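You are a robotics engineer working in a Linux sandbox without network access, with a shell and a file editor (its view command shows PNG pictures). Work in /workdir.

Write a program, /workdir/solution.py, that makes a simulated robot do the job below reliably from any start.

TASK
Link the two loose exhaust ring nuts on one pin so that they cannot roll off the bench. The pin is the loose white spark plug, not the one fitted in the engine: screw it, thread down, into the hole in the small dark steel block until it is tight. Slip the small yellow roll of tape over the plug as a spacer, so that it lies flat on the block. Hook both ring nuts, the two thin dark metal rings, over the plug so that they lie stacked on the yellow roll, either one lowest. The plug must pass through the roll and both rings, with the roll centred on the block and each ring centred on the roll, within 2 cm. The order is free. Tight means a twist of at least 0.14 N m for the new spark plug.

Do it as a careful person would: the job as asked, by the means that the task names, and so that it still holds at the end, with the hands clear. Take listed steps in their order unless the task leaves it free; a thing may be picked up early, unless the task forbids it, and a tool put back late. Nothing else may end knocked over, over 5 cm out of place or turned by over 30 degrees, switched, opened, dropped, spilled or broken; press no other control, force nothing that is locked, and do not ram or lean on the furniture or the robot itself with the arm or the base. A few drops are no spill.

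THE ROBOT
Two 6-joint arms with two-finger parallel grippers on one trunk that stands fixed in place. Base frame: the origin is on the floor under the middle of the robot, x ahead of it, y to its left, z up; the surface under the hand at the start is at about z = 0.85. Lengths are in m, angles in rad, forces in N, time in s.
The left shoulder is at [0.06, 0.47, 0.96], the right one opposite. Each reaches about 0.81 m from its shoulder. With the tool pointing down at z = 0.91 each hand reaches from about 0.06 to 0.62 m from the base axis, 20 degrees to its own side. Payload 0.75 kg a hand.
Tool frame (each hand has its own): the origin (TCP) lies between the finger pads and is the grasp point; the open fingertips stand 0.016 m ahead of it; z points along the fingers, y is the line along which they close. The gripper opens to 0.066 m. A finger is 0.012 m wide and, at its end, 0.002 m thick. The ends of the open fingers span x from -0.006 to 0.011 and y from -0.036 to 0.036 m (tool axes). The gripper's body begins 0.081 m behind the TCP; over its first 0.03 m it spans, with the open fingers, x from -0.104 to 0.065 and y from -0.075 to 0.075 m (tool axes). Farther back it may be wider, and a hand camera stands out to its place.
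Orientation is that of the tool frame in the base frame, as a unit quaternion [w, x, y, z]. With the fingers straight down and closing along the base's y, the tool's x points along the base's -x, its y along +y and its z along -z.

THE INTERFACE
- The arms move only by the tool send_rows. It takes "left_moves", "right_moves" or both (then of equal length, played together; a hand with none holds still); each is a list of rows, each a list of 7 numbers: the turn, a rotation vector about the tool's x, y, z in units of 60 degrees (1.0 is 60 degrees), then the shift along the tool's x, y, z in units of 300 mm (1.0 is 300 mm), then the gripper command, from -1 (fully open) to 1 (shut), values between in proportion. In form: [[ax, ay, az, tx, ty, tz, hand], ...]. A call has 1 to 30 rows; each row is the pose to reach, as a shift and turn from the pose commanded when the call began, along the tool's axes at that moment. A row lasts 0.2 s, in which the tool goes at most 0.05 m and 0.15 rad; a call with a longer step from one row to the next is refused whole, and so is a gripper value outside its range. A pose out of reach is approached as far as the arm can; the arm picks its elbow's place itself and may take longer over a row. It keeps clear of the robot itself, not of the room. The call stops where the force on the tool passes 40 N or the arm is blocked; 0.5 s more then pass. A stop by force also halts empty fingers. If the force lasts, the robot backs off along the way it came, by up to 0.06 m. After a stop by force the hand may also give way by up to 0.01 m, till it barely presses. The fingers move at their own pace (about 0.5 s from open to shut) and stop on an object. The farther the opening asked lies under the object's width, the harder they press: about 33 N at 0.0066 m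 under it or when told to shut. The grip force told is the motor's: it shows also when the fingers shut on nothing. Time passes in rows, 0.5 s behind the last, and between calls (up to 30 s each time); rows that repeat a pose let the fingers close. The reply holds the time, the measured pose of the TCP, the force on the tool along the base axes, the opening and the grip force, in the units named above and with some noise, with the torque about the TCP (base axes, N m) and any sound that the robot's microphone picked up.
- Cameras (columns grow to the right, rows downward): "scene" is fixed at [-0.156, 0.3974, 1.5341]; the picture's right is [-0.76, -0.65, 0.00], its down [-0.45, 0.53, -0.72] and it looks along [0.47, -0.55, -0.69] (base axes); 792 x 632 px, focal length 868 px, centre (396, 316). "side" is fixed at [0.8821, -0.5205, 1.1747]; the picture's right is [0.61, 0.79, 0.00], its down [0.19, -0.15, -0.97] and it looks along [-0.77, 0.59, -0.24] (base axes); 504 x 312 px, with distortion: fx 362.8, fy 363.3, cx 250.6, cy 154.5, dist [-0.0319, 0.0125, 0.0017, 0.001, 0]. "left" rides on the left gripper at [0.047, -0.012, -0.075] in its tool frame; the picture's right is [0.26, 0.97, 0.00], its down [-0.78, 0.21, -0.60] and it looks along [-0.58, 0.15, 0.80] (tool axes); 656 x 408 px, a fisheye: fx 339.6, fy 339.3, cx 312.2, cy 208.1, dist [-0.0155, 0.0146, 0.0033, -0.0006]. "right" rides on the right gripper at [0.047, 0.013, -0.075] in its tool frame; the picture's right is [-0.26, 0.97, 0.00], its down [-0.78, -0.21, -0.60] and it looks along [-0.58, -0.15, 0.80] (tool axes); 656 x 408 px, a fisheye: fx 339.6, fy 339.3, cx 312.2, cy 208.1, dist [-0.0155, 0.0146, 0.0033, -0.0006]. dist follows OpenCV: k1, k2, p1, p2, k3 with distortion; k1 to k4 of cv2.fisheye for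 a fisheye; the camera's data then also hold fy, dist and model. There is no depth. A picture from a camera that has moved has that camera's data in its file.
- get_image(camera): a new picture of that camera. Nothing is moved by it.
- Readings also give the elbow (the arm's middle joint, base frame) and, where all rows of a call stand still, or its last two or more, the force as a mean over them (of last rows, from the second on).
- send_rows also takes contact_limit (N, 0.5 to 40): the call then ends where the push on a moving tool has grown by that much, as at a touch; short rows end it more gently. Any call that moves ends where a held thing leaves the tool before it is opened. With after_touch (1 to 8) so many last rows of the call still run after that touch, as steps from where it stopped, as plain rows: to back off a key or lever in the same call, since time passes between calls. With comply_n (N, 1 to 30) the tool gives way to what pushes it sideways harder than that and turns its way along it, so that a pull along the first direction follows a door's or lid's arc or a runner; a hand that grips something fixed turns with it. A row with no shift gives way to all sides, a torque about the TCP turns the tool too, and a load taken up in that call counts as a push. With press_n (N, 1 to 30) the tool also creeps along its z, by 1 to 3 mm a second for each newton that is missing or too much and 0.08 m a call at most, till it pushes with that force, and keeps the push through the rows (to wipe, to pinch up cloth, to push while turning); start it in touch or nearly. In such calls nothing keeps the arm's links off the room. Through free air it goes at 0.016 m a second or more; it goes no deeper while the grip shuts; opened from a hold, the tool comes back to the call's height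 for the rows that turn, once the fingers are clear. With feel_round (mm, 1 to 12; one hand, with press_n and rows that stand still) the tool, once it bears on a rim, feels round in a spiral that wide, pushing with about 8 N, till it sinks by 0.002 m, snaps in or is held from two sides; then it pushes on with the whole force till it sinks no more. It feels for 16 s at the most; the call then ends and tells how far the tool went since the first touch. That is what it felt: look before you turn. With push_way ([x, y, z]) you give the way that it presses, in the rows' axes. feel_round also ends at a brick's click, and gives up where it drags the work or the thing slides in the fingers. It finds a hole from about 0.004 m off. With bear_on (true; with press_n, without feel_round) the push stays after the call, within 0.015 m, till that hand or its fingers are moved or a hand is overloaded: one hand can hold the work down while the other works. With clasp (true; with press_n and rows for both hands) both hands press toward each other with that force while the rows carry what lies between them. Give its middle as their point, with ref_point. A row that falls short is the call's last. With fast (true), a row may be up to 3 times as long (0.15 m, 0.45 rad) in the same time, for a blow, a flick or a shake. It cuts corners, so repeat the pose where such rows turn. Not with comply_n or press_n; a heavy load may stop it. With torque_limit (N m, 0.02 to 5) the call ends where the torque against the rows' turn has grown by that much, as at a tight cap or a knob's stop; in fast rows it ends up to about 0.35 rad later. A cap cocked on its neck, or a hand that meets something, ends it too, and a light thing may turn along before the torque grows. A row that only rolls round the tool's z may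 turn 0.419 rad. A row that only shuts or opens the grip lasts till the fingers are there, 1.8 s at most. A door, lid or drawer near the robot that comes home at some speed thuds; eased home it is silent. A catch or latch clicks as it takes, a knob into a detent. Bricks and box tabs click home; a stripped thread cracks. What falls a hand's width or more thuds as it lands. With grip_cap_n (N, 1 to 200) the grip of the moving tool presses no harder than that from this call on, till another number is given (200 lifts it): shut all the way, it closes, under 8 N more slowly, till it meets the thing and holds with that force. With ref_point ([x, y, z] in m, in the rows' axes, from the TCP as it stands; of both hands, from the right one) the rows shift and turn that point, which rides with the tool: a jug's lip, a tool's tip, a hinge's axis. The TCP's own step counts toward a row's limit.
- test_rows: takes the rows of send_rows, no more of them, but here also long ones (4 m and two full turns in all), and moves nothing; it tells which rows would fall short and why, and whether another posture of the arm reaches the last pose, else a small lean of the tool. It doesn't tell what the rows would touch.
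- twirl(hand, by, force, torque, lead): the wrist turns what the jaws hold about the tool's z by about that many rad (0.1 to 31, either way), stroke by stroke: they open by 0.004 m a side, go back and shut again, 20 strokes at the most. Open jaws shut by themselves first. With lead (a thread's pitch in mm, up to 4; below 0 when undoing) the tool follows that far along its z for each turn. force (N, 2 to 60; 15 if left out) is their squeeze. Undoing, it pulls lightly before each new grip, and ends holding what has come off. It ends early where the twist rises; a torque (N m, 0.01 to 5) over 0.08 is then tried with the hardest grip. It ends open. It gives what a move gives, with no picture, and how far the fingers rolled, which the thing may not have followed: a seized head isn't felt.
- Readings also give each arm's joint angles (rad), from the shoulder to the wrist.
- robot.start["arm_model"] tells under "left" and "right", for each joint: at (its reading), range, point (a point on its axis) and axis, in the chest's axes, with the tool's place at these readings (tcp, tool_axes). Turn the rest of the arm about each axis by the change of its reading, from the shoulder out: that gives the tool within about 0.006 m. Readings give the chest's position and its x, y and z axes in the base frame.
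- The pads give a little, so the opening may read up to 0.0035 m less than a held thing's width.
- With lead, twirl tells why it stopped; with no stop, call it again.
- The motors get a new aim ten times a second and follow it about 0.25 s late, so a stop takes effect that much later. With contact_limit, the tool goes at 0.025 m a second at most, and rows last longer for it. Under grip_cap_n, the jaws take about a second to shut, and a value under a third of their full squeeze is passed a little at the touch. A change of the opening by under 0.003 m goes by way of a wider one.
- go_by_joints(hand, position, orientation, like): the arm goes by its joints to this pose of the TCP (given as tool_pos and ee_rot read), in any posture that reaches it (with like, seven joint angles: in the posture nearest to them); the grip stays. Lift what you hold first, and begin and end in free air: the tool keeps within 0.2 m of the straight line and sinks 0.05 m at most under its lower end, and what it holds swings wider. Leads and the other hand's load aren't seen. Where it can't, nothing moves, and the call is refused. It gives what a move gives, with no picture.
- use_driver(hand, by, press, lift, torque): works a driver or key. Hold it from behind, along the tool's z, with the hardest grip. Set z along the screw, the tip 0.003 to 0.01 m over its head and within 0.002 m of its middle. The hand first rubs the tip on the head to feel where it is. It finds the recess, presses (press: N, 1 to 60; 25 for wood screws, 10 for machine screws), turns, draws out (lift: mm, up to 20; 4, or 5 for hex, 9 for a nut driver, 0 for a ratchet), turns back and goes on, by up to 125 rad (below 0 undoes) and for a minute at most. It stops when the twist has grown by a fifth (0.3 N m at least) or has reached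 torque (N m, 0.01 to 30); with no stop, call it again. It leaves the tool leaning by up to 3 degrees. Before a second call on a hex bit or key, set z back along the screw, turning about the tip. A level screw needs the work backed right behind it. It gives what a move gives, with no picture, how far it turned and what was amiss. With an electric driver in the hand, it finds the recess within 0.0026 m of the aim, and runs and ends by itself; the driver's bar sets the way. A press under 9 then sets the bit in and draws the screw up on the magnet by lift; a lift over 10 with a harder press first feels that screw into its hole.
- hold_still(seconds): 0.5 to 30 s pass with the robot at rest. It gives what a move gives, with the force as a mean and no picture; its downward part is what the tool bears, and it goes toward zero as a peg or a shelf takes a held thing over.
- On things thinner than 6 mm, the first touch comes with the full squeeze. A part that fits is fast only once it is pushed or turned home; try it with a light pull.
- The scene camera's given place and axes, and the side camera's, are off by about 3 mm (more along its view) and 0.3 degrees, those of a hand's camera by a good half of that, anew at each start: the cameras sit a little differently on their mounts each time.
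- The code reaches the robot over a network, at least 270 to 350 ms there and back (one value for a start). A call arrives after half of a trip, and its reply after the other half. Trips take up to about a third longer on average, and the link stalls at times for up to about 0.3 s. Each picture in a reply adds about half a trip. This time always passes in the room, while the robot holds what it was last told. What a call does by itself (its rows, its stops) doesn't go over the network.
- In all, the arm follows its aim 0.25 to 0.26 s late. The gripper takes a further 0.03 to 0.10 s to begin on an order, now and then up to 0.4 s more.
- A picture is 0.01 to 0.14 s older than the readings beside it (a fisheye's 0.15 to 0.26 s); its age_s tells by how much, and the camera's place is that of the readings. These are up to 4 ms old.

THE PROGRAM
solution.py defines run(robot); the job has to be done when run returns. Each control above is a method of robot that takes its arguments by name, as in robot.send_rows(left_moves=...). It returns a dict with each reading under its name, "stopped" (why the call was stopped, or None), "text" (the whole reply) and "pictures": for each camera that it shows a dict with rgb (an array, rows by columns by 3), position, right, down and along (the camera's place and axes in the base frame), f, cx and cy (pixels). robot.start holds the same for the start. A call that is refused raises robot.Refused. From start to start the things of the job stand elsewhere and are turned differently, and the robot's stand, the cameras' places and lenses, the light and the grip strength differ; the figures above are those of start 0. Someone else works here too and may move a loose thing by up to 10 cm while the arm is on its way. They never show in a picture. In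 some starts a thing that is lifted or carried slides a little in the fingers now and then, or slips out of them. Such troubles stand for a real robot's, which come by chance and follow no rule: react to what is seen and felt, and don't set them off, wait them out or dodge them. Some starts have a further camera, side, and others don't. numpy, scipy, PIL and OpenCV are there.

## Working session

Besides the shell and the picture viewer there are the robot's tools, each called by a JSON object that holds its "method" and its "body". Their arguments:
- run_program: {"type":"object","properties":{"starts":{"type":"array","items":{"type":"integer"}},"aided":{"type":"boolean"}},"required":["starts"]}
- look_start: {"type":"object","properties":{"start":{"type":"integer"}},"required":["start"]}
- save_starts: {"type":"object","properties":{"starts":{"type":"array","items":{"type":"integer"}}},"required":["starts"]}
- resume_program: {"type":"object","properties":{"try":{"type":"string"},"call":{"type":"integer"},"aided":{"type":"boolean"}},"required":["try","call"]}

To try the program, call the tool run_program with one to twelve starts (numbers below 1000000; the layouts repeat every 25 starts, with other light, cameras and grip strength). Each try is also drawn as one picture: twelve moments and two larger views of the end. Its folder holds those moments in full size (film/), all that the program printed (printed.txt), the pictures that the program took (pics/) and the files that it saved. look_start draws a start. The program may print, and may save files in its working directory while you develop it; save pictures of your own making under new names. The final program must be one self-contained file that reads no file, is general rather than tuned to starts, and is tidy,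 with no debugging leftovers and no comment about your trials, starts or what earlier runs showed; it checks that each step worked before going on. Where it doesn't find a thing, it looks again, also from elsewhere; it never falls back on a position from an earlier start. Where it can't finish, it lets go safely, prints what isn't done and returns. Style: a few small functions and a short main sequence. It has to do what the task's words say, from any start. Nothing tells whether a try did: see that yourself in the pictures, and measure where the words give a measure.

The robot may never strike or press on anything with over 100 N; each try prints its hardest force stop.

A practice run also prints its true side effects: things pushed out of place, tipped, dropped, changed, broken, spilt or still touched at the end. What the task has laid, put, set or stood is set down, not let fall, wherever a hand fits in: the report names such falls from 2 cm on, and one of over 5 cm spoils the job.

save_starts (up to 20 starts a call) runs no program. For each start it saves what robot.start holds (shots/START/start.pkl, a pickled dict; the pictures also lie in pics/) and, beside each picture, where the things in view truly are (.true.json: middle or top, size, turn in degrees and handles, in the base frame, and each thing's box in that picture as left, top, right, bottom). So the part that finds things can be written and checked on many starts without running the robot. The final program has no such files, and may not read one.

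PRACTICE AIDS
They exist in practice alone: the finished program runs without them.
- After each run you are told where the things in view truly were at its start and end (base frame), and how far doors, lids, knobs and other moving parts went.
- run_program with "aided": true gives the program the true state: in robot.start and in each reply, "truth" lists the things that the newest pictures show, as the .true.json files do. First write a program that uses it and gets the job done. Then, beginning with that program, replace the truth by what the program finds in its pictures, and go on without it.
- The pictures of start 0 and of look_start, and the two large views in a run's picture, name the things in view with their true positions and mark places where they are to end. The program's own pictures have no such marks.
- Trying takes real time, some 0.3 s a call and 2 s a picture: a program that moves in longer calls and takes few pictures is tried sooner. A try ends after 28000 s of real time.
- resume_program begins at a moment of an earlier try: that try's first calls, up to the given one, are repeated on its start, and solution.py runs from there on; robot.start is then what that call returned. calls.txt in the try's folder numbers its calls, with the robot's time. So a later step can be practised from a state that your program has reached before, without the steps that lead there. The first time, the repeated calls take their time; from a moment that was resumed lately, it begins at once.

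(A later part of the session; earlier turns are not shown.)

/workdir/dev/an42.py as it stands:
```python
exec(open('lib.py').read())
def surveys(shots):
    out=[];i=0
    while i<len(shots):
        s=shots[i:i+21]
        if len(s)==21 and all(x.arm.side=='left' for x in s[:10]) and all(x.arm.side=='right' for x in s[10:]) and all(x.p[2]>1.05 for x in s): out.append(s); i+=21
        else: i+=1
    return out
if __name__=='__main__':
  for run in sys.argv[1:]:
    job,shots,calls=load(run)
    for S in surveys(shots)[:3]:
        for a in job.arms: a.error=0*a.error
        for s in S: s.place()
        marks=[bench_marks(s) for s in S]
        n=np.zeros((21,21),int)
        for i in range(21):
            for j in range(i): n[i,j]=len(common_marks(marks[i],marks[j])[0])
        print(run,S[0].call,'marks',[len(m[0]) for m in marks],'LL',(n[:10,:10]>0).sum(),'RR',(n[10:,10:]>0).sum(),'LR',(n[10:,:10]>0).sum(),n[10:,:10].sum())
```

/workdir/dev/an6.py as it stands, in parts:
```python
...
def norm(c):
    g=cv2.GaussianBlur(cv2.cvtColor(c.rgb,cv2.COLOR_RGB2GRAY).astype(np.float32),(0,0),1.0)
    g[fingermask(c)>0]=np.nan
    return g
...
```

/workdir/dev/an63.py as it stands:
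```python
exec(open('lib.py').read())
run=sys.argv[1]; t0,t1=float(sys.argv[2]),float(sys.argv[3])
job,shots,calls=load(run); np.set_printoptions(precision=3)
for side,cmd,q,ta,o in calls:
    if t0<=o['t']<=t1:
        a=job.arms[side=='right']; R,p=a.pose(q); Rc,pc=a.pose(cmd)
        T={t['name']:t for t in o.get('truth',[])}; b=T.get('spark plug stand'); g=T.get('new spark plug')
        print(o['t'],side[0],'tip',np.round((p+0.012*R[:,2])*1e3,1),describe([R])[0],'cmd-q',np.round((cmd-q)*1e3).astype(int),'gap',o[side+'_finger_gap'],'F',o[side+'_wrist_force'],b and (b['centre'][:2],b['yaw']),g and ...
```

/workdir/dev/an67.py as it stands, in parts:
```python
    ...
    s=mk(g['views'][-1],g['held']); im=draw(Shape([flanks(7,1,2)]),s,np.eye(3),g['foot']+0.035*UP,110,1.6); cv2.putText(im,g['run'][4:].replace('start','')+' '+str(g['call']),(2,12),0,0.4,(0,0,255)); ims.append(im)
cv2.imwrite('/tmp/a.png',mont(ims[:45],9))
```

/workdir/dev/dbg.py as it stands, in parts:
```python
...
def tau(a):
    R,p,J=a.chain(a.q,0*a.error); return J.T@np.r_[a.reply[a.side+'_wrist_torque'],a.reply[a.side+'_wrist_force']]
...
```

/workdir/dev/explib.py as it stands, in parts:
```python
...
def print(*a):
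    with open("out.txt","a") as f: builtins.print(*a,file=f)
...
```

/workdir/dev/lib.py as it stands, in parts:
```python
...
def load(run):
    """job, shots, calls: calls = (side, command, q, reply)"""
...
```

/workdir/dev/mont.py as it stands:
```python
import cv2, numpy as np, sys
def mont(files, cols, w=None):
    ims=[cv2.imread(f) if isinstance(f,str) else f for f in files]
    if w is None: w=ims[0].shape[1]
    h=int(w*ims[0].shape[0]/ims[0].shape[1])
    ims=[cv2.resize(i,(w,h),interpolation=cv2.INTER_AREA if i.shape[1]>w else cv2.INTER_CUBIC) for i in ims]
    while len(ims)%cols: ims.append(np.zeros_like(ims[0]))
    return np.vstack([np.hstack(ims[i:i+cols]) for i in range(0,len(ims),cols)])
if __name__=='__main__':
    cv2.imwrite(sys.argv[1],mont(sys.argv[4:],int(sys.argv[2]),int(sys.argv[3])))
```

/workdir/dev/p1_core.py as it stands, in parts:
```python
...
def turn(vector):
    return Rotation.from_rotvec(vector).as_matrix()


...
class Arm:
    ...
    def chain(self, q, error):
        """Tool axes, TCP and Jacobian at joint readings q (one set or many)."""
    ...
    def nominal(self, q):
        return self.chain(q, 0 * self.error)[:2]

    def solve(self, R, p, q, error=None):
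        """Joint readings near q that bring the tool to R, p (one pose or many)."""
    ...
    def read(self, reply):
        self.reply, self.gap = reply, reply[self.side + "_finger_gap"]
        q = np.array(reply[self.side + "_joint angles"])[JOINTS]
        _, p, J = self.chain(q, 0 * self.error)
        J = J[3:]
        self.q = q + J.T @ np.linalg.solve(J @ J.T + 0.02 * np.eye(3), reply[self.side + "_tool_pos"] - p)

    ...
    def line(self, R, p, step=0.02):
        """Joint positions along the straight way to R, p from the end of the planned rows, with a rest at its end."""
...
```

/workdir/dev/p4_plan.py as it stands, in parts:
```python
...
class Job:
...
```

```bash
cd /workdir/dev; cat an70.py; echo ----; cat an68.py; echo ----; cat an69.py; echo; cat an60.py; ls ../runs | tail -30; ls ../runs/021_start71; cat ../runs/021_start69/out.txt | grep -v stroke | cut -c1-220 | head -90
```

```text
exec(open('an69.py').read().split("if __name__")[0])
def score(E,D,parts,wp=0,W=None,wd=0.4,scale=0.5,lo=-1,prior=0.3):
    E=E.astype(np.float32);D=D.astype(np.float32); W=np.ones(no) if W is None else np.array(W,float); count=W.sum()
    tot=(np.nansum(E[:,:no]*W[:,None],1)-wp*np.nansum(E[:,no:],1)).sum(0); seen=(np.isfinite(E[:,:no])*W[:,None]).sum((0,1))
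    for w in parts:
        w=np.array(w,float); d=(D[:,w!=0]*w[w!=0,None]).sum(1)
        tot=tot+wd/len(parts)*count*np.nan_to_num(d/scale).clip(lo,1).sum(0); seen=seen+wd/len(parts)*count*np.isfinite(d).sum(0)
    return tot/(seen+prior*count)
ht,tt,hs,ts,sh,cr=np.eye(6)
W1=[0,0,1,1,1,1,1,1,1,1,.0,.0,.0,.0,1,1,1,1,1,1]; W2=[0,0]+[1]*18
ev('now wp0',parts=[(2*ht+tt)/3],scale=0.7)
ev('edges',parts=[tt],wd=0)
ev('edges W1',parts=[tt],wd=0,W=W1)
for name,parts in dict(sep3=[ht,tt,hs],sep_sh=[ht,tt-sh,hs],sh4=[ht,tt,hs,-sh*2],cr=[cr,tt,hs,ts],cr_sh=[cr,tt-sh,hs],c2=[cr,tt],c3=[cr,ts-sh,hs],five=[ht,cr,tt,hs,ts]).items():
    ev(name,parts=parts); ev(name+' .3',parts=parts,scale=0.3); ev(name+' W1 .3',parts=parts,scale=0.3,W=W1);  ev(name+' .3 wd.25',parts=parts,scale=0.3,wd=0.25)
----
exec(open('pl.py').read())
F=[]
for g in G:
    S=[mk(v,g['held'],True) for v in g['views']]
    near=bench_grid((-.004,)*2,(.0041,)*2,0.0005,0).reshape(-1,3)
    far=bench_grid((-.12,)*2,(.12,)*2,0.0015,0).reshape(-1,3); r=np.linalg.norm(far,axis=1); far=far[(r>0.012)&(r<0.12)]
    a=feats(S,near+g['foot'],1.5); b=[feats(S,x+g['foot'],1.5) for x in np.array_split(far,30)]
    F.append((near,a,far,[np.concatenate([x[i] for x in b],-1) for i in(0,1)]))
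pickle.dump(F,open('plugfeats.pkl','wb')); print(len(F))
----
exec(open('pl.py').read())
F=pickle.load(open('plugfeats.pkl','rb')); no=ALL.outline.sum(); print(no,list(DK))
def score(E,D,w,lo=-1,wd=0.4,scale=0.7,W=None,wp=1):
    E=E.astype(np.float32);D=D.astype(np.float32); W=np.ones(no) if W is None else W; count=W.sum()
    tot=(np.nansum(E[:,:no]*W[:,None],1)-wp*np.nansum(E[:,no:],1)).sum(0); seen=(np.isfinite(E[:,:no])*W[:,None]).sum((0,1))
    w=np.array(w,float); d=(D[:,w!=0]*w[w!=0,None]).sum(1)/abs(w).sum()
    tot=tot+wd*count*np.nan_to_num(d/scale).clip(lo,1).sum(0); seen=seen+wd*count*np.isfinite(d).sum(0)
    return tot/(seen+0.3*count)
def ev(name,**k):
    t=[];f=[];e=[]
    for near,a,far,b in F:
        s=score(*a,**k); t.append(s.max()); e.append(np.linalg.norm(near[s.argmax()])*1e3); f.append(score(*b,**k).max())
    t,f,e=map(np.array,(t,f,e)); m=t-f
    print('%-22s true'%name,np.percentile(t,[0,5,25,50]).round(2),'false',np.percentile(f,[50,75,95,100]).round(2),'margin',np.percentile(m,[0,5,25,50]).round(2),'err',np.percentile(e,[50,90]).round(1),[(G[i]['run'][9:],G[i]['call']) for i in np.argsort(m)[:3]])
if __name__=='__main__':
    ev('now',w=[2,1,0,0,0,0]); ev('clip0',w=[2,1,0,0,0,0],lo=0); ev('none',w=[2,1,0,0,0,0],wd=0)
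    ev('termtop',w=[0,1,0,0,0,0]); ev('termside',w=[0,0,0,1,0,0]); ev('hexside',w=[0,0,1,0,0,0]); ev('hexside+term',w=[0,1,2,1,0,0]); ev('hexside+term2',w=[0,1,1,1,0,0]); ev('all',w=[2,1,2,1,0,0]); ev('crimp',w=[0,1,2,1,0,2])
    ev('hs+t .2',w=[0,1,2,1,0,0],wd=0.2); ev('hs+t sc.4',w=[0,1,2,1,0,0],scale=0.4);ev('hs+t wp2',w=[0,1,2,1,0,0],wp=2);ev('t-sh',w=[0,1,0,1,-1,0])
    Et=[];Ef=[];Dt=[];Df=[]
    for near,a,far,b in F:
        i=score(*a,w=[0,1,2,1,0,0]).argmax(); j=np.argsort(-score(*b,w=[0,1,2,1,0,0]))[:5]
        Et+=list(a[0][:,:,i]); Ef+=list(b[0][:,:,j].transpose(0,2,1).reshape(-1,a[0].shape[1])); Dt+=list(a[1][:,:,i]); Df+=list(b[1][:,:,j].transpose(0,2,1).reshape(-1,6))
    np.set_printoptions(precision=2)
    print(np.nanmean(np.float32(Et),0)); print(np.nanmean(np.float32(Ef),0)); print(np.nanpercentile(np.float32(Dt),[5,25,50],0)); print(np.nanpercentile(np.float32(Df),[50],0))

exec(open('lib.py').read())
exec(open('an42.py').read().split("if __name__")[0].split("\n",1)[1])
for arg in sys.argv[1:]:
    run,k=arg.split(':')
    job,shots,calls=load(run); S=surveys(shots)[int(k)]
    c,errs=pickle.load(open('hm/015_'+run.split('_')[1]+'.pkl','rb'))
    for a,e in zip(job.arms,errs): a.error=e
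    for s in S: s.place()
    job.places=open_places(*height_map(c))
    T={}
    for s in S:
        for t in s.truth:
            if t['name'] in('new spark plug','spark plug stand','insulating tape','exhaust ring nut'): T[(t['name'],round(t['centre'][1],2))]=t
    print(arg,len(job.places),[(t['name'].split()[-1],t['centre'],t.get('tilt')) for t in T.values()])
    t=time.time()
    job.plug_home=job.plug.p[:2].copy()
    try:
        spot_things(job,S)
        if job.fallen.p is not None:
            for g in (righting_grips,laying_grips):
                t1=time.time(); c=min(g(job,job.fallen),key=lambda c:c[0]); print(g.__name__,c[0],describe(c[1:]),job.clearing(),time.time()-t1)
    except Setback as e: print('SETBACK',e)
    print('  time %.0f'%(time.time()-t),job.inserted,flush=True)
013_start3
014_start3
015_start0
015_start12
015_start14
015_start20
015_start6
015_start9
016_start0
016_start12
016_start3
016_start6
017_start3
018_start0
018_start3
019_start0
019_start12
019_start14
019_start20
019_start6
019_start9
020_start0
020_start12
020_start6
020_start9
021_start51
021_start55
021_start69
021_start71
021_start74
bearings.pkl
bearings1.pkl
bearings2.pkl
bearings3.pkl
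bearings4.pkl
bearings5.pkl
bearings6.pkl
bearings7.pkl
bearings8.pkl
bearings9.pkl
calls.txt
film
film.png
log.pkl
out.txt
pics
printed.txt
solution.py
calibrated 0.4363644904224669 cross 33
  search block [(array([ 0.445, -0.031,  0.85 ]), array([0., 0.]), np.float64(0.83))]
  search tape [(array([ 0.6234, -0.1788,  0.85  ]), array([0., 0.]), np.float64(0.74))]
  search ring [(array([0.3831, 0.0986, 0.85  ]), array([0., 0.]), np.float64(0.83))]
  search ring [(array([0.371 , 0.1422, 0.85  ]), array([0., 0.]), np.float64(0.82))]
  search plug [(array([ 0.3936, -0.1467,  0.85  ]), array([0., 0.]), np.float64(0.57)), (array([0.4432, 0.0306, 0.872 ]), array([0., 0.]), np.float64(0.17))]
  choice take the plug cost 0.7 ['right', (44, 20), 20]
  confirm plug [0.9 0.3 0. ] 0.52 far [1. 0. 0.] 0.52 
  gripped t 119.5 miss [ 0.2  1.5 -0.1] [ 0.2 -0.   0.1] gap 0.0205
  choice bring the plug to the block cost 0.3 [(49, 20)]
  hold [array([ 0. ,  0.5, -0.7]), array([-0., -0.,  0.]), np.float64(0.43)] [array([-0.9,  0.8, -0.8]), array([-1., -1.,  0.]), np.float64(0.46)] 0.0203
  confirm block [ 0.1 -0.8  0. ] 0.68 far [ 0. -1.  0.] 0.68 
  pressed [-0.35  0.92 -0.52] 0 [-0.8, -3.6, 10.3]
  over hole [ 0.79 -1.84  2.07]
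      truth [('stand', [0.442, -0.034, 0.861], -11.0, 0), ('plug', [0.44, -0.038, 0.912], -69.0, 2)]
  pressed [2.16 0.59 3.5 ] 0 [0.6, 0.6, 4.3]
  pressed [ 1.51 -0.7   2.65] 0.003 [11.7, 12.7, 1.8]
  pressed [ 0.49 -0.02  4.15] 0.005 [-0.1, -1.1, -3.1]
SETBACK the plug has not found the hole
  hold [array([0.1, 1. , 0.6]), array([ 1., -1., -0.]), np.float64(0.34)] [array([2.1, 0.5, 8.7]), array([-0., -0.,  0.]), np.float64(0.43)] 0.0187
  pressed [ 0.41  0.13 -1.7 ] 0 [-0.7, 1.7, 4.7]
  pressed [ 1.37  0.26 -1.92] 0 [0.4, 0.0, 4.9]
  pressed [ 0.09 -2.36 -2.29] 0 [2.7, 2.0, 5.5]
  pressed [-0.12 -0.7  -2.21] 0 [-10.4, -9.8, -1.0]
  pressed [ 0.35 -0.38 -0.88] 0 [2.1, 1.7, 6.0]
  pressed [ 0.72 -1.34 -0.95] 0 [1.8, 1.7, 5.5]
  pressed [2.39 0.76 1.25] 0 [0.1, 0.4, 7.0]
  search block [(array([ 0.4452, -0.031 ,  0.85  ]), array([0., 0.]), np.float64(0.81))]
  search tape [(array([ 0.6228, -0.1787,  0.85  ]), array([0., 0.]), np.float64(0.73))]
  search ring [(array([0.3825, 0.0985, 0.85  ]), array([0., 0.]), np.float64(0.83))]
  search ring [(array([0.3713, 0.1417, 0.85  ]), array([0., 0.]), np.float64(0.82))]
  search plug [(array([ 0.3949, -0.1494,  0.85  ]), array([0., 0.]), np.float64(0.61)), (array([0.4355, 0.0355, 0.872 ]), array([0., 0.]), np.float64(0.19))]
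  choice take the plug cost 0.7 ['right', (44, 20), 20]
  confirm plug [0.9 0.1 0. ] 0.51 far [1. 0. 0.] 0.51 
  gripped t 319.8 miss [ 0.1  0.2 -0.6] [ 0.1  0.1 -0.4] gap 0.019
  choice bring the plug to the block cost 0.3 [(49, 20)]
  hold [array([-0.4,  0.6, -0.3]), array([-1.,  0.,  0.]), np.float64(0.4)] [array([-1.7,  0.5, -0.6]), array([-1., -2.,  0.]), np.float64(0.41)] 0.019
  confirm block [-0.2 -1.1  0. ] 0.69 far [-0. -1.  0.] 0.69 
  pressed [-0.48 -1.02 -3.07] 0 [8.9, 11.1, 14.3]
  over hole [0.03 0.08 5.37]
      truth [('stand', [0.442, -0.034, 0.861], -11.0, 0), ('plug', [0.44, -0.035, 0.917], -70.0, 1)]
  pressed [-0.93  0.09 -2.74] 0 [-7.6, -9.5, 7.5]
  pressed [ 0.33  0.13 -4.7 ] 0.003 [-2.2, -3.0, -3.9]
      truth [('stand', [0.441, -0.035, 0.861], -10.0, 0), ('plug', [0.441, -0.034, 0.907], -71.0, 0)]
  choice turn the plug cost 3.7 ['right', (109, 30), (-11, 30)]
  choice look at the block cost 0.9 [(109, 20), (49, 20)]
  confirm plug [-1.1 -0.6  0. ] 0.59 far [-1. -1.  0.] 0.59 
  choice turn the plug cost 3.7 [(109, 30), (-11, 30)]
  travel right bow 2 risk 10.0
   pivot [ 0.8 -0.4] [ 0.4443 -0.0325] [([0.441, -0.035, 0.861], -10.0)]
   pivot [-0.7 -1.1] [ 0.4447 -0.0327] [([0.44, -0.035, 0.861], -10.0)]
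   pivot [0.6 0. ] [ 0.4443 -0.0333] [([0.441, -0.035, 0.861], -10.0)]
   pivot [0.6 0.1] [ 0.4446 -0.0333] [([0.441, -0.035, 0.861], -10.0)]
   pivot [0.4 0. ] [ 0.4449 -0.0332] [([0.441, -0.035, 0.861], -10.0)]
   pivot [-0.6 -0.6] [ 0.4451 -0.0332] [([0.44, -0.035, 0.861], -10.0)]
   pivot [ 0.7 -0.1] [ 0.4448 -0.0335] [([0.441, -0.035, 0.861], -11.0)]
   pivot [-0.4 -0.5] [ 0.4452 -0.0335] [([0.441, -0.036, 0.861], -11.0)]
   pivot [0.5 0.7] [ 0.445  -0.0338] [([0.441, -0.035, 0.861], -11.0)]
   pivot [0.5 0.5] [ 0.4453 -0.0334] [([0.442, -0.034, 0.861], -11.0)]
   pivot [-0.1  0.1] [ 0.4456 -0.0332] [([0.441, -0.035, 0.861], -11.0)]
   pivot [-0.1 -0.1] [ 0.4455 -0.0331] [([0.441, -0.035, 0.861], -11.0)]
   pivot [-0.3 -0.1] [ 0.4454 -0.0332] [([0.441, -0.035, 0.861], -11.0)]
   pivot [0.5 0.4] [ 0.4453 -0.0332] [([0.442, -0.034, 0.861], -11.0)]
   pivot [-0.  -0.1] [ 0.4456 -0.033 ] [([0.441, -0.035, 0.861], -11.0)]
   pivot [-0.5 -0.1] [ 0.4456 -0.0331] [([0.441, -0.035, 0.861], -11.0)]
   pivot [-0.5 -0.7] [ 0.4453 -0.0331] [([0.441, -0.036, 0.861], -11.0)]
   pivot [ 0.3 -0.2] [ 0.445  -0.0335] [([0.441, -0.035, 0.861], -11.0)]
   pivot [0.4 0. ] [ 0.4452 -0.0336] [([0.441, -0.035, 0.861], -11.0)]
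   pivot [-1.5 -0.8] [ 0.4454 -0.0336] [([0.44, -0.036, 0.861], -12.0)]
   pivot [0.4 0.1] [ 0.4446 -0.034 ] [([0.441, -0.036, 0.861], -12.0)]
   pivot [0.3 0.1] [ 0.4448 -0.0339] [([0.441, -0.036, 0.861], -12.0)]
   pivot [-0.2 -0.3] [ 0.4449 -0.0338] [([0.441, -0.036, 0.861], -12.0)]
   pivot [ 0.2 -0.2] [ 0.4448 -0.034 ] [([0.441, -0.036, 0.861], -12.0)]
   pivot [ 0. -0.] [ 0.4449 -0.0341] [([0.441, -0.036, 0.861], -12.0)]
   pivot [-0.2 -0.2] [ 0.4449 -0.0341] [([0.441, -0.036, 0.861], -11.0)]
   pivot [-0.3 -0.2] [ 0.4448 -0.0342] [([0.44, -0.036, 0.861], -11.0)]
   pivot [-0.4 -0.4] [ 0.4447 -0.0343] [([0.44, -0.037, 0.861], -11.0)]
   pivot [-1.  -0.9] [ 0.4445 -0.0345] [([0.439, -0.037, 0.861], -11.0)]
   pivot [ 0.2 -0.5] [ 0.444  -0.0349] [([0.44, -0.037, 0.861], -11.0)]
      truth [('stand', [0.436, -0.037, 0.861], -97.0, 0), ('plug', [0.436, -0.037, 0.894], -172.0, 0)]
  choice look at the block cost 0.9 [(109, 20), (49, 20)]
  confirm plug [-3.8  0.1  0. ] 0.55 far [-4.  0.  0.] 0.55 
  seat 0.3
  choice take the tape cost 1.8 ['right', (37, 30), 30]
  confirm tape [-1.  -1.3  0. ] 0.56 far [-1. -1.  0.] 0.56 
  gripped t 764.6 miss [0.1 0.8 0.1] [ 0.2 -0.  -0. ] gap 0.0608
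  choice look at the block cost 0.9 [(109, 20), (49, 20)]
  confirm plug [-0.1 -0.1  0. ] 0.55 far [-0. -0.  0.] 0.55 
  hold [array([ 1.1,  0.2, -0.1]), array([-0.,  0.,  0.]), np.float64(0.5)] [array([1. , 0.1, 0.1]), array([-0.,  0.,  0.]), np.float64(0.5)] 0.0603
  choice bring the tape to the block cost 0.7 [(49, 30)]
```

```bash
cd /workdir/dev; grep -n stroke ../runs/021_start69/out.txt | tail -42 | cut -c1-160; python3 an63.py 021_start69 115 185 | cut -c1-220
```

```text
82:   stroke t 555.8 z 5.8 0.2 0.019 [ 0.9 -1.  -0.7] [-8.9, -18.1, 16.7]
84:   stroke t 567.0 z 5.4 0.22 0.019 [-1.1  1.2 -0.5] [-7.3, -16.9, 13.7]
86:   stroke t 578.0 z 5.0 0.22 0.019 [ 0.5 -0.3 -0.8] [-5.7, -15.3, 15.0]
88:   stroke t 588.8 z 4.6 0.16 0.019 [ 1.9 -0.8 -0.4] [-7.1, -17.1, 14.7]
90:   stroke t 599.9 z 4.2 0.21 0.0187 [-0.2 -0.  -1. ] [-9.2, -19.6, 16.0]
92:   stroke t 610.9 z 3.8 0.2 0.0187 [-0.8 -0.5 -1.9] [-8.0, -17.9, 15.3]
94:   stroke t 621.7 z 3.3 0.22 0.019 [-1.1  1.5  0.3] [-6.8, -15.4, 14.2]
96:   stroke t 632.3 z 2.9 0.18 0.0187 [ 1.3 -1.  -1. ] [-6.0, -17.2, 15.7]
98:   stroke t 643.2 z 2.5 0.23 0.0187 [-0.4  0.4 -1.1] [-7.3, -18.1, 15.1]
100:   stroke t 654.2 z 2.1 0.22 0.019 [-0.2 -0.1 -1.2] [-5.1, -14.9, 14.9]
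102:   stroke t 665.2 z 1.7 0.14 0.019 [ 0.4 -0.  -0.4] [-10.0, -21.4, 17.8]
104:   stroke t 673.4 z 1.3 0.11 0.019 [ 0.3  0.3 -0. ] [10.4, 9.5, 18.1]
105:   stroke t 674.6 z 1.3 0.1 0.019 [ 0.4  0.2 -0.3] [13.3, 12.6, 16.3]
106:   stroke t 675.9 z 1.3 0.01 0.019 [ 0.5  0.2 -0.5] [12.5, 12.5, 15.2]
107:   stroke t 677.1 z 1.3 -0.1 0.0187 [ 0.1  0.2 -0.3] [15.5, 15.8, 14.6]
108:   stroke t 678.4 z 1.3 0.11 0.0187 [ 0.  -0.6 -0.7] [-4.8, -9.3, 14.5]
109:   stroke t 679.6 z 1.3 0.15 0.019 [ 0.2 -0.4 -0.6] [-7.1, -14.4, 15.1]
110:   stroke t 680.9 z 1.3 0.19 0.0187 [ 0.1 -0.5 -0.9] [-6.2, -14.9, 14.4]
111:   stroke t 682.2 z 1.3 0.18 0.0187 [-0.  -0.7 -1.2] [-7.2, -17.1, 14.4]
113:   stroke t 690.1 z 0.8 0.1 0.019 [ 0.3 -0.   0.1] [15.0, 13.6, 16.3]
114:   stroke t 691.4 z 0.8 0.06 0.0187 [ 0.7  0.1 -0.1] [13.7, 12.0, 16.7]
115:   stroke t 692.6 z 0.8 0.01 0.0187 [ 1.  -0.1  0. ] [17.0, 16.7, 14.2]
116:   stroke t 693.9 z 0.8 -0.05 0.0187 [ 1.1 -0.2  0. ] [15.9, 17.9, 14.9]
117:   stroke t 695.2 z 0.8 0.09 0.0187 [ 0.7 -1.3 -0.2] [-3.9, -7.9, 12.8]
118:   stroke t 696.4 z 0.8 0.15 0.0187 [ 0.9 -1.3 -0.4] [-5.8, -12.4, 13.4]
119:   stroke t 697.7 z 0.8 0.22 0.0187 [ 1.1 -1.8 -0.6] [-6.5, -15.2, 14.5]
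120:   stroke t 699.0 z 0.8 0.16 0.0187 [ 1.3 -2.2 -0.9] [-8.3, -19.4, 15.2]
122:   stroke t 706.9 z 0.4 0.07 0.019 [ 0.2 -0.1  0. ] [16.8, 17.3, 15.4]
123:   stroke t 708.2 z 0.4 0.12 0.019 [ 0.4  0.  -0.3] [16.6, 16.2, 14.8]
124:   stroke t 709.5 z 0.4 0.0 0.019 [ 0.2  0.1 -0.2] [15.8, 16.7, 14.6]
125:   stroke t 710.7 z 0.4 -0.06 0.019 [ 0.2  0.1 -0.5] [14.1, 16.5, 14.7]
126:   stroke t 712.0 z 0.4 0.12 0.019 [-0.1 -0.5 -0.6] [-8.4, -11.6, 14.1]
127:   stroke t 713.2 z 0.4 0.15 0.019 [-0.1 -0.5 -0.8] [-7.8, -13.7, 15.3]
128:   stroke t 714.5 z 0.4 0.17 0.019 [-0.2 -0.5 -1.1] [-9.5, -17.5, 16.6]
129:   stroke t 715.7 z 0.4 0.29 0.019 [ 0.  -0.7 -1.4] [-7.6, -17.4, 15.4]
131:   stroke t 724.2 z 0.0 0.31 0.019 [-0.  -0.8 -0.1] [16.5, 13.4, 16.8]
132:   stroke t 725.6 z 0.0 0.34 0.019 [-0.6 -1.8 -0.4] [14.4, 10.2, 15.3]
133:   stroke t 726.8 z 0.0 0.2 0.019 [-0.9 -1.3 -0.7] [13.9, 11.7, 12.8]
134:   stroke t 728.1 z 0.0 0.23 0.019 [-1.1 -1.4 -1. ] [10.4, 10.2, 17.2]
135:   stroke t 729.3 z 0.0 0.37 0.0192 [-1.6 -0.8 -1.4] [-11.1, -15.8, 16.6]
136:   stroke t 730.6 z 0.0 0.46 0.0192 [-1.8  0.2 -2.2] [-8.2, -15.0, 15.7]
137:   stroke t 731.8 z 0.0 0.48 0.0192 [-2.4  0.7 -2.6] [-7.5, -15.3, 15.1]
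115.3 r tip [ 384.2 -157.1  877.9] (43, 20) cmd-q [ 0  9 10 -6 -4  1] gap 0.04 F [1.7, 2.8, 6.7] ([0.442, -0.034], -11.0) (0.887, -90.0) 
116.8 r tip [ 395.2 -146.2  870.1] (44, 20) cmd-q [ 3 12 -6 -4 -2  0] gap 0.04 F [-11.6, -12.8, -0.9] ([0.442, -0.034], -11.0) (0.887, -90.0) 
118.0 r tip [ 396.  -144.4  869.9] (44, 20) cmd-q [  1  11  -5  -3 -11  -1] gap 0.04 F [-9.4, -11.6, 1.2] ([0.442, -0.034], -11.0) (0.887, -90.0) 
119.5 r tip [ 396.7 -143.   870.2] (44, 20) cmd-q [ 2 -3  2 -9 -1  5] gap 0.0205 F [4.1, 2.6, 0.4] ([0.442, -0.034], -11.0) (0.887, -88.0) 
121.5 r tip [ 380.1 -159.   933. ] (45, 20) cmd-q [  1 -25  10 -10   3   9] gap 0.0205 F [12.0, 11.7, -3.0] ([0.442, -0.034], -11.0) (0.95, -87.0) 
125.0 r tip [439.  -18.8 918. ] (48, 20) cmd-q [ 1  3 -2 -3 -6 -2] gap 0.0203 F [-15.7, -19.8, -3.7] ([0.442, -0.034], -11.0) (0.936, -84.0) 
127.2 r tip [437.2 -15.6 898.8] (49, 20) cmd-q [ 3  9  9 -1 -8  0] gap 0.0203 F [2.7, 3.6, 5.6] ([0.442, -0.034], -11.0) (0.916, -83.0) 
128.5 r tip [436.9 -15.8 896.7] (49, 20) cmd-q [ 5 11 -4 -8  2  6] gap 0.0203 F [-8.5, -11.5, -0.1] ([0.442, -0.034], -11.0) (0.914, -83.0) 
130.3 r tip [435.6 -14.8 891.1] (49, 20) cmd-q [ 1 22 11 -1 -1  1] gap 0.019 F [-0.8, -3.6, 10.3] ([0.442, -0.034], -11.0) (0.909, -68.0) 
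131.6 r tip [434.  -15.5 892.4] (49, 19) cmd-q [ -3 -19  -9   0   4  -5] gap 0.019 F [-6.2, -7.5, -8.0] ([0.442, -0.034], -11.0) (0.91, -68.0) 
132.8 r tip [447.9 -27.6 890.8] (49, 20) cmd-q [ -5 -29   9   0  -3  -6] gap 0.019 F [15.6, 21.2, 0.7] ([0.442, -0.034], -11.0) (0.909, -68.0) 
134.1 r tip [448.  -28.9 890.8] (49, 20) cmd-q [ -5 -36  10  -3   0   1] gap 0.019 F [16.0, 20.5, -2.0] ([0.442, -0.034], -11.0) (0.909, -68.0) 
135.3 r tip [447.8 -30.2 892.8] (49, 19) cmd-q [ -2 -38   8  -4  -3   0] gap 0.019 F [16.6, 21.5, -0.5] ([0.442, -0.034], -11.0) (0.911, -69.0) 
136.6 r tip [449.6 -28.  897.1] (49, 20) cmd-q [ -3 -39   6  -3  -8  -5] gap 0.019 F [-2.5, -3.7, -9.7] ([0.442, -0.034], -11.0) (0.915, -69.0) 
137.9 r tip [447.3 -30.4 893. ] (49, 20) cmd-q [ -2 -38  12  -7 -10   3] gap 0.019 F [15.8, 21.8, -0.1] ([0.442, -0.034], -11.0) (0.911, -68.0) 
139.1 r tip [449.1 -30.7 893.7] (49, 20) cmd-q [  0 -24  -4  -3  -8   6] gap 0.019 F [-3.9, -5.3, -5.3] ([0.442, -0.034], -11.0) (0.912, -69.0) 
141.3 r tip [450.4 -28.5 895.1] (48, 20) cmd-q [ 2  3 16  1 -7 -2] gap 0.019 F [0.6, 0.6, 4.3] ([0.442, -0.034], -11.0) (0.913, -69.0) 
147.8 r tip [449.8 -29.8 894.3] (49, 20) cmd-q [  4 -21  11  -6  -7   8] gap 0.019 F [11.7, 12.7, 1.8] ([0.442, -0.034], -11.0) (0.912, -69.0) 
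154.2 r tip [448.7 -29.1 895.8] (49, 20) cmd-q [  1 -20  14  -4 -12   6] gap 0.019 F [-0.1, -1.1, -3.1] ([0.442, -0.034], -11.0) (0.913, -69.0) 
156.1 r tip [449.2 -28.8 948.8] (49, 20) cmd-q [ -1 -42   3  -1  -7   3] gap 0.019 F [-0.2, 1.0, -10.0] ([0.442, -0.034], -11.0) (0.966, -69.0) 
159.6 r tip [ 397.4 -141.8  924. ] (44, 21) cmd-q [ -6 -32  14  -9  -8   5] gap 0.0187 F [11.4, 14.8, -0.2] ([0.442, -0.034], -11.0) (0.937, -75.0) 
161.4 r tip [ 396.4 -145.8  924.6] (44, 19) cmd-q [-7  1 -4 -5 -3 -6] gap 0.0187 F [-9.3, -8.9, -4.4] ([0.442, -0.034], -11.0) (0.938, -75.0) 
163.3 r tip [ 398.2 -144.8  916.8] (44, 20) cmd-q [-4 10  7 -9  0 -1] gap 0.0187 F [-0.7, 1.7, 4.7] ([0.442, -0.034], -11.0) (0.93, -75.0) 
164.9 r tip [ 399.  -144.6  911.6] (44, 20) cmd-q [-1  8  9 -9  1  3] gap 0.0187 F [0.4, 0.0, 4.9] ([0.442, -0.034], -11.0) (0.925, -75.0) 
166.6 r tip [ 397.8 -147.1  906.2] (44, 20) cmd-q [ 0 13  0 -4  0  0] gap 0.0187 F [2.7, 2.0, 5.5] ([0.442, -0.034], -11.0) (0.919, -76.0) 
168.2 r tip [ 397.7 -145.5  901.2] (44, 19) cmd-q [ 0  9 -4 -9 -6  3] gap 0.0187 F [-10.4, -9.8, -1.0] ([0.442, -0.034], -11.0) (0.915, -75.0) 
169.9 r tip [ 398.1 -145.2  897.6] (44, 20) cmd-q [  0  11   8 -11  -5   7] gap 0.0187 F [2.1, 1.7, 6.0] ([0.442, -0.034], -11.0) (0.911, -75.0) 
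171.8 r tip [ 398.3 -146.1  892.5] (44, 20) cmd-q [ 0 14  2 -6  2  6] gap 0.0187 F [1.8, 1.7, 5.5] ([0.442, -0.034], -11.0) (0.906, -75.0) 
173.6 r tip [ 399.9 -144.3  889.8] (44, 20) cmd-q [ 1 14 -3 -9  3 11] gap 0.0187 F [0.1, 0.4, 7.0] ([0.442, -0.034], -11.0) (0.903, -75.0) 
174.9 r tip [ 400.2 -144.8  889.6] (44, 20) cmd-q [ -3 -12   1  -6  -5   2] gap 0.0198 F [1.0, 1.6, -5.7] ([0.442, -0.034], -11.0) (0.903, -75.0) 
176.3 r tip [ 401.  -145.8  889.9] (44, 20) cmd-q [ -1 -11   1  -8  -6   4] gap 0.0398 F [0.7, 2.5, -3.2] ([0.442, -0.034], -11.0) (0.887, -75.0) 
178.0 r tip [ 385.5 -160.4  945.2] (44, 21) cmd-q [  2 -21 -15 -11   9   7] gap 0.0398 F [2.6, 1.6, -9.1] ([0.442, -0.034], -11.0) (0.887, -75.0) 
181.5 r tip [ 198.3 -403.9 1110.2] (0, 1) cmd-q [ 23   5  -9 -17  15  24] gap 0.0658 F [6.3, 4.1, 6.6] ([0.442, -0.034], -11.0) (0.887, -75.0) 
185.0 l tip [ 209.4  287.3 1105.2] (0, 0) cmd-q [  4  18 -14   1  -1  -1] gap 0.066 F [-4.3, 8.9, -8.7] ([0.442, -0.034], -11.0) (0.887, -75.0) 
```

```bash
cd /workdir/dev; for s in 74 51 55 71; do echo == $s; grep -n -m1 -A14 "take the plug" ../runs/021_start$s/out.txt | cut -c1-200; done; python3 an63.py 021_start74 118 165 | cut -c1-220
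```

```text
== 74
7:  choice take the plug cost 0.4 ['right', (40, 10), 10]
8-  confirm plug [ 0.8 -0.2  0. ] 0.49 far [ 1. -0.  0.] 0.49 
9-  gripped t 123.9 miss [ 0.3  1.  -0.5] [0.2 0.3 0.1] gap 0.0202
10-  choice bring the plug to the block cost 0.3 [(58, 10)]
11-  hold [array([-2.3, -0.1, -0. ]), array([-0., -1.,  0.]), np.float64(0.5)] [array([-0.4,  1.1, -1.6]), array([-1., -1.,  0.]), np.float64(0.51)] 0.0202
12-  confirm block [0.5 0.9 0. ] 0.72 far [1. 1. 0.] 0.72 
13-  pressed [ 1.95  0.28 -0.56] 0 [12.3, 10.8, 15.0]
14-  over hole [-1.04 -1.83  2.62]
15-      truth [('stand', [0.436, -0.062, 0.861], -143.0, 0), ('plug', [0.433, -0.065, 0.913], -65.0, 1)]
16-  pressed [0.17 0.63 0.08] 0 [3.3, 3.7, 2.9]
17-  pressed [-0.37  0.36  2.23] 0.003 [14.5, 13.2, 0.8]
18-  pressed [-0.57 -1.02 -0.94] 0.005 [17.9, 17.7, 1.8]
19-SETBACK the plug has not found the hole
20-  hold [array([-0.5,  0.2, -0.1]), array([-0., -0.,  0.]), np.float64(0.45)] [array([-1.5,  0.3, -1.7]), array([ 0., -3., -0.]), np.float64(0.48)] 0.019
21-  pressed [ 0.22 -0.42 -7.21] 0 [0.0, -1.6, 3.0]
== 51
7:  choice take the plug cost 0.7 ['right', (56, 20), 20]
8-  confirm plug [-0.2  1.3  0. ] 0.54 far [-0.  1.  0.] 0.54 
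9-  gripped t 120.8 miss [ 1.   0.8 -0.9] [ 0.  -0.2 -0.4] gap 0.0215
10-  choice bring the plug to the block cost 0.3 [(65, 20)]
11-  hold [array([ 1.3,  0.9, -0. ]), array([ 0., -0., -0.]), np.float64(0.23)] [array([5.6, 0.9, 4.6]), array([-0.,  1.,  0.]), np.float64(0.49)] 0.0215
12-  confirm block [-0.3  0.1  0. ] 0.73 far [-0.  0.  0.] 0.73 
13-  pressed [1.38 2.31 2.39] 0 [1.3, 3.0, 12.2]
14-  over hole [ 0.4  -0.22  2.14]
15-      truth [('stand', [0.302, 0.045, 0.861], 17.0, 0), ('plug', [0.303, 0.047, 0.909], -75.0, 1)]
16-  pressed [0.29 0.86 2.  ] 0 [0.8, 0.6, 13.0]
17-  pressed [0.84 0.38 1.81] 0.003 [2.6, 2.6, 4.1]
18-  pressed [-0.16 -1.24 -0.94] 0.005 [8.0, 14.8, 8.4]
19-      truth [('stand', [0.303, 0.046, 0.861], 18.0, 0), ('plug', [0.303, 0.046, 0.907], -55.0, 0)]
20-  choice turn the plug cost 0.5 ['left', (-1, 0), (-121, 0)]
21-  choice look at the block cost 0.3 [(-41, 10), (-101, 10)]
== 55
7:  choice take the plug cost 0.0 ['right', (49, 0), 0]
8-  confirm plug [-0.2  0.3  0. ] 0.54 far [-0.  0.  0.] 0.54 
9-  gripped t 123.1 miss [0.2 0.5 0.2] [ 0.1 -0.   0.4] gap 0.0211
10-  choice bring the plug to the block cost 0.0 [(52, 0)]
11-  hold [array([ 0.6,  0.9, -0.1]), array([-1.,  1.,  0.]), np.float64(0.52)] [array([-1.9, -0.2, -1.2]), array([ 0., -2., -0.]), np.float64(0.5)] 0.0211
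12-  confirm block [-0.3  0.1  0. ] 0.77 far [-0.  0.  0.] 0.77 
13-  pressed [-1.27  0.46  0.37] 0 [2.0, 4.2, 5.7]
14-  over hole [ 0.25 -0.24  2.42]
15-      truth [('stand', [0.292, -0.032, 0.861], -164.0, 0), ('plug', [0.292, -0.033, 0.912], -86.0, 1)]
16-  pressed [ 0.94  0.46 -1.21] 0 [-3.9, -5.6, 0.7]
17-      truth [('stand', [0.292, -0.032, 0.861], -164.0, 0), ('plug', [0.292, -0.032, 0.908], -86.0, 1)]
18-  choice turn the plug cost 0.5 ['right', (122, 0), (2, 0)]
19-  choice look at the block cost 0.4 [(112, 10), (52, 10)]
20-  travel right bow 2 risk 12.6
21-  confirm plug [-0.3 -0.5  0. ] 0.59 far [-0. -0.  0.] 0.59 
== 71
7:  choice take the plug cost 4.4 ['left', (-56, 38), 38]
8-  confirm plug [ 0.2 -1.3  0. ] 0.48 far [ 0. -1.  0.] 0.48 
9-  gripped t 123.3 miss [-0.2 -0.2 -0.3] [-0.2  0.2  0.4] gap 0.0215
10-  choice bring the plug to the block cost 1.2 [(-51, 38)]
11-  hold [array([-0.1,  0.7, -0.5]), array([ 1., -1., -1.]), np.float64(0.59)] [array([-1. ,  1. ,  0.2]), array([ 0., -2., -0.]), np.float64(0.59)] 0.0215
12-  confirm block [-0.3  0.2  0. ] 0.48 far [ 74. -76.   0.] 0.51 
13-  pressed [ 0.29 -1.46  0.63] 0 [3.1, -6.2, 12.3]
14-  over hole [0.32 0.23 3.36]
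15-      truth [('stand', [0.423, 0.024, 0.861], -110.0, 0), ('plug', [0.423, 0.025, 0.912], -85.0, 1)]
16-  pressed [ 0.06  0.12 -1.17] 0 [-3.7, 1.7, 9.0]
17-      truth [('stand', [0.423, 0.025, 0.861], -110.0, 0), ('plug', [0.423, 0.025, 0.907], -88.0, 0)]
18-  choice turn the plug cost 4.7 ['left', (-11, 20), (-71, 20)]
19-  choice look at the block cost 1.7 [(-81, 20), (-141, 20)]
20-  confirm plug [ 1.3 -0.3  0. ] 0.62 far [ 1. -0.  0.] 0.62 
21-  choice turn the plug cost 4.7 [(-11, 20), (-71, 20)]
119.5 r tip [ 431.3 -152.8  879.2] (41, 10) cmd-q [ -5  12   8   0 -11  -1] gap 0.04 F [2.4, 2.4, 7.0] ([0.436, -0.062], -143.0) (0.887, -90.0) 
120.8 r tip [ 431.4 -154.8  874.9] (40, 10) cmd-q [-4  9  4 -3 -2  3] gap 0.04 F [-4.8, -3.2, 3.1] ([0.436, -0.062], -143.0) (0.887, -90.0) 
122.4 r tip [ 445.4 -142.   868.5] (41, 10) cmd-q [  1   6  -4 -10  -3   3] gap 0.04 F [-15.8, -11.9, -2.0] ([0.436, -0.062], -143.0) (0.887, -90.0) 
123.9 r tip [ 445.4 -141.7  868.6] (41, 10) cmd-q [  0  -8   3 -10  -7   7] gap 0.0202 F [3.9, 4.1, 1.1] ([0.436, -0.062], -143.0) (0.887, -89.0) 
126.1 r tip [ 435.6 -151.9  930.8] (40, 9) cmd-q [  2 -32  -9  -6   1   1] gap 0.0202 F [2.3, 0.5, -10.2] ([0.436, -0.062], -143.0) (0.949, -90.0) 
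129.7 r tip [436.3 -37.3 923.5] (58, 11) cmd-q [  2  11 -12  -1   3   0] gap 0.0202 F [-17.8, -19.0, -5.3] ([0.436, -0.062], -143.0) (0.942, -72.0) 
132.0 r tip [437.6 -36.5 894.8] (57, 10) cmd-q [-1  8  6 -3 -5  5] gap 0.0202 F [1.8, -0.1, 5.1] ([0.436, -0.062], -143.0) (0.913, -72.0) 
133.9 r tip [438.5 -36.9 889.7] (58, 10) cmd-q [ 4 17 13 -3 -2 -2] gap 0.0198 F [12.3, 10.8, 15.0] ([0.436, -0.062], -143.0) (0.909, -69.0) 
135.3 r tip [436.3 -37.3 893.2] (58, 9) cmd-q [  2 -23  -3  -5  -3   4] gap 0.0191 F [-4.0, -4.3, -6.6] ([0.436, -0.062], -143.0) (0.913, -65.0) 
136.6 r tip [437.2 -52.9 889.3] (58, 9) cmd-q [ -6 -32  13  -2  -8  -4] gap 0.0191 F [19.1, 20.8, 1.5] ([0.436, -0.062], -143.0) (0.909, -65.0) 
138.0 r tip [438.6 -57.3 889.2] (58, 9) cmd-q [ -4 -36   6  -2   0   0] gap 0.0191 F [17.3, 19.3, -1.8] ([0.436, -0.062], -143.0) (0.909, -65.0) 
139.3 r tip [439.1 -55.6 893.7] (57, 9) cmd-q [  2 -39   2  -3  -8  -1] gap 0.0191 F [-2.1, -2.5, -8.9] ([0.436, -0.062], -143.0) (0.913, -65.0) 
140.5 r tip [439.1 -54.5 892.6] (58, 10) cmd-q [  2 -39  12  -6  -8   0] gap 0.0191 F [20.7, 21.1, -1.0] ([0.436, -0.062], -143.0) (0.912, -65.0) 
141.9 r tip [439.4 -54.8 892.8] (58, 10) cmd-q [  1 -26  -3  -5   5   6] gap 0.0191 F [13.9, 13.9, -0.4] ([0.436, -0.062], -143.0) (0.912, -65.0) 
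143.3 r tip [437.6 -56.7 892.8] (58, 9) cmd-q [  1 -26  -4  -2  -2   3] gap 0.0191 F [-6.3, -5.9, -7.9] ([0.436, -0.062], -143.0) (0.912, -65.0) 
145.6 r tip [438.6 -54.5 890.3] (58, 10) cmd-q [ 3  0  7 -3 -3  5] gap 0.0191 F [3.3, 3.7, 2.9] ([0.436, -0.062], -143.0) (0.91, -65.0) 
152.0 r tip [438.  -54.7 892.5] (57, 10) cmd-q [  0 -21   6  -1  -6  -3] gap 0.0191 F [14.5, 13.2, 0.8] ([0.436, -0.062], -143.0) (0.912, -65.0) 
158.5 r tip [437.9 -56.1 889.3] (58, 10) cmd-q [  3 -22  -3  -5   1   7] gap 0.019 F [17.9, 17.7, 1.8] ([0.436, -0.062], -143.0) (0.909, -64.0) 
160.4 r tip [437.6 -55.9 948.8] (58, 10) cmd-q [  1 -37  -7  -8   0   8] gap 0.019 F [-1.1, -0.8, -9.0] ([0.436, -0.062], -143.0) (0.968, -64.0) 
163.8 r tip [ 444.1 -142.6  920.9] (41, 10) cmd-q [ -5 -34   9  -3 -10   6] gap 0.019 F [15.9, 15.3, 1.4] ([0.436, -0.062], -143.0) (0.94, -81.0) 
```

```bash
cd /workdir/dev; cat > fr1.py <<'E'
exec(open('lib.py').read())
# collect per call: way per joint, offset, q, distance
out={}
for run in sorted(os.listdir('../runs')):
    if not (run.startswith('021') or run.startswith('019') or run.startswith('020')): continue
    log=pickle.load(open(f'/workdir/runs/{run}/log.pkl','rb'))
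    class R: start=log[0][2]
    job=Job(R); D=[]
    for n,k,o in log[1:]:
        if n!='send_rows': continue
        for a in job.arms:
            m=k.get(a.side+'_moves'); q0=a.q.copy(); a.read(o)
            if not m: continue
            R0,p0=a.nominal(a.command); m=np.array(m); cs=[a.command]
            for r in m: cs.append(a.solve(R0@turn(r[:3]*np.radians(60)),p0+R0@r[3:6]*0.3,cs[-1],0*a.error))
            cs=np.array(cs); d=np.diff(cs,axis=0); way=np.zeros(6)
            for x in d: way=np.where(abs(x)>1e-3,np.sign(x),way)
            a.command=a.q.copy() if o['stopped'] else cs[-1]
            D.append(dict(side=a.side,t=o['t'],way=way,off=cs[-1]-a.q,q=a.q.copy(),q0=q0,p=a.nominal(a.q)[1],p0=a.nominal(q0)[1],gap=a.gap,tau=tau(a),stopped=o['stopped'],J=a.chain(a.q,0*a.error)[2],rest=np.allclose(cs[-1],cs[-2],atol=1e-5),n=len(m),d=d,sh=a.shoulder))
    out[run]=D; print(run,len(D),flush=True)
pickle.dump(out,open('fr.pkl','wb'))
E
time python3 fr1.py
```

```text
019_start0 388
019_start12 233
019_start14 265
019_start20 244
019_start6 316
019_start9 233
020_start0 124
020_start12 117
020_start6 111
020_start9 127
021_start51 168
021_start55 238
021_start69 310
021_start71 558
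021_start74 306
real	0m33.357s
user	0m31.046s
sys	0m0.910s
```

```bash
cd /workdir/dev; cat > fr2.py <<'E'
import pickle,numpy as np
import matplotlib; matplotlib.use('Agg'); import matplotlib.pyplot as plt
D=pickle.load(open('fr.pkl','rb'))
runs=['021_start69','021_start74','021_start55','021_start71','019_start14','019_start20']
fig,ax=plt.subplots(len(runs),3,figsize=(15,15))
for i,r in enumerate(runs):
    for c,j in enumerate((0,1,2)):
        for side,m in(('left','x'),('right','o')):
            X=[d for d in D[r] if d['side']==side and not d['stopped'] and d['way'][j]!=0 and abs(d['q'][j]-d['q0'][j])>0.004 and d['rest'] and d['p'][2]>0.9]
            ax[i,c].scatter([abs(d['J'][5,j]) if j else np.linalg.norm((d['p']-d['sh'])[:2]) for d in X],[d['off'][j]*1e3 for d in X],c=['r' if d['way'][j]>0 else 'b' for d in X],marker=m,s=14)
        ax[i,c].set_title(r+' j%d'%j); ax[i,c].set_ylim(-50,40); ax[i,c].grid()
plt.tight_layout(); plt.savefig('/tmp/a.png',dpi=75)
E
python3 fr2.py
```

```text
Traceback (most recent call last):
  File "/workdir/dev/fr2.py", line 2, in <module>
    import matplotlib; matplotlib.use('Agg'); import matplotlib.pyplot as plt
    ^^^^^^^^^^^^^^^^^
ModuleNotFoundError: No module named 'matplotlib'
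```

```bash
cd /workdir/dev; cat > fr2.py <<'E'
import pickle,numpy as np,cv2
D=pickle.load(open('fr.pkl','rb'))
runs=['021_start69','021_start74','021_start55','021_start71','019_start14','019_start20']
rows=[]
for i,r in enumerate(runs):
    row=[]
    for c,j in enumerate((0,1,2)):
        im=np.full((200,400,3),255,np.uint8)
        for v in range(-50,41,10): cv2.line(im,(0,int(90-v*2)),(400,int(90-v*2)),(200,200,200) if v else (90,90,90))
        for v in range(0,8): cv2.line(im,(v*55,0),(v*55,200),(220,220,220))
        for side,m in(('left',cv2.MARKER_TILTED_CROSS),('right',cv2.MARKER_SQUARE)):
            X=[d for d in D[r] if d['side']==side and not d['stopped'] and d['way'][j]!=0 and abs(d['q'][j]-d['q0'][j])>0.004 and d['rest'] and d['p'][2]>0.9]
            for d in X: cv2.drawMarker(im,(int(550*np.linalg.norm((d['p']-d['sh'])[:2])),int(90-d['off'][j]*2e3)),(0,0,255) if d['way'][j]>0 else (255,0,0),m,4)
        cv2.putText(im,r+' j%d'%j,(3,14),0,0.5,(0,0,0)); row.append(im)
    rows.append(np.hstack(row))
cv2.imwrite('/tmp/a.png',np.vstack(rows))
E
python3 fr2.py
```

```text
(no output)
```

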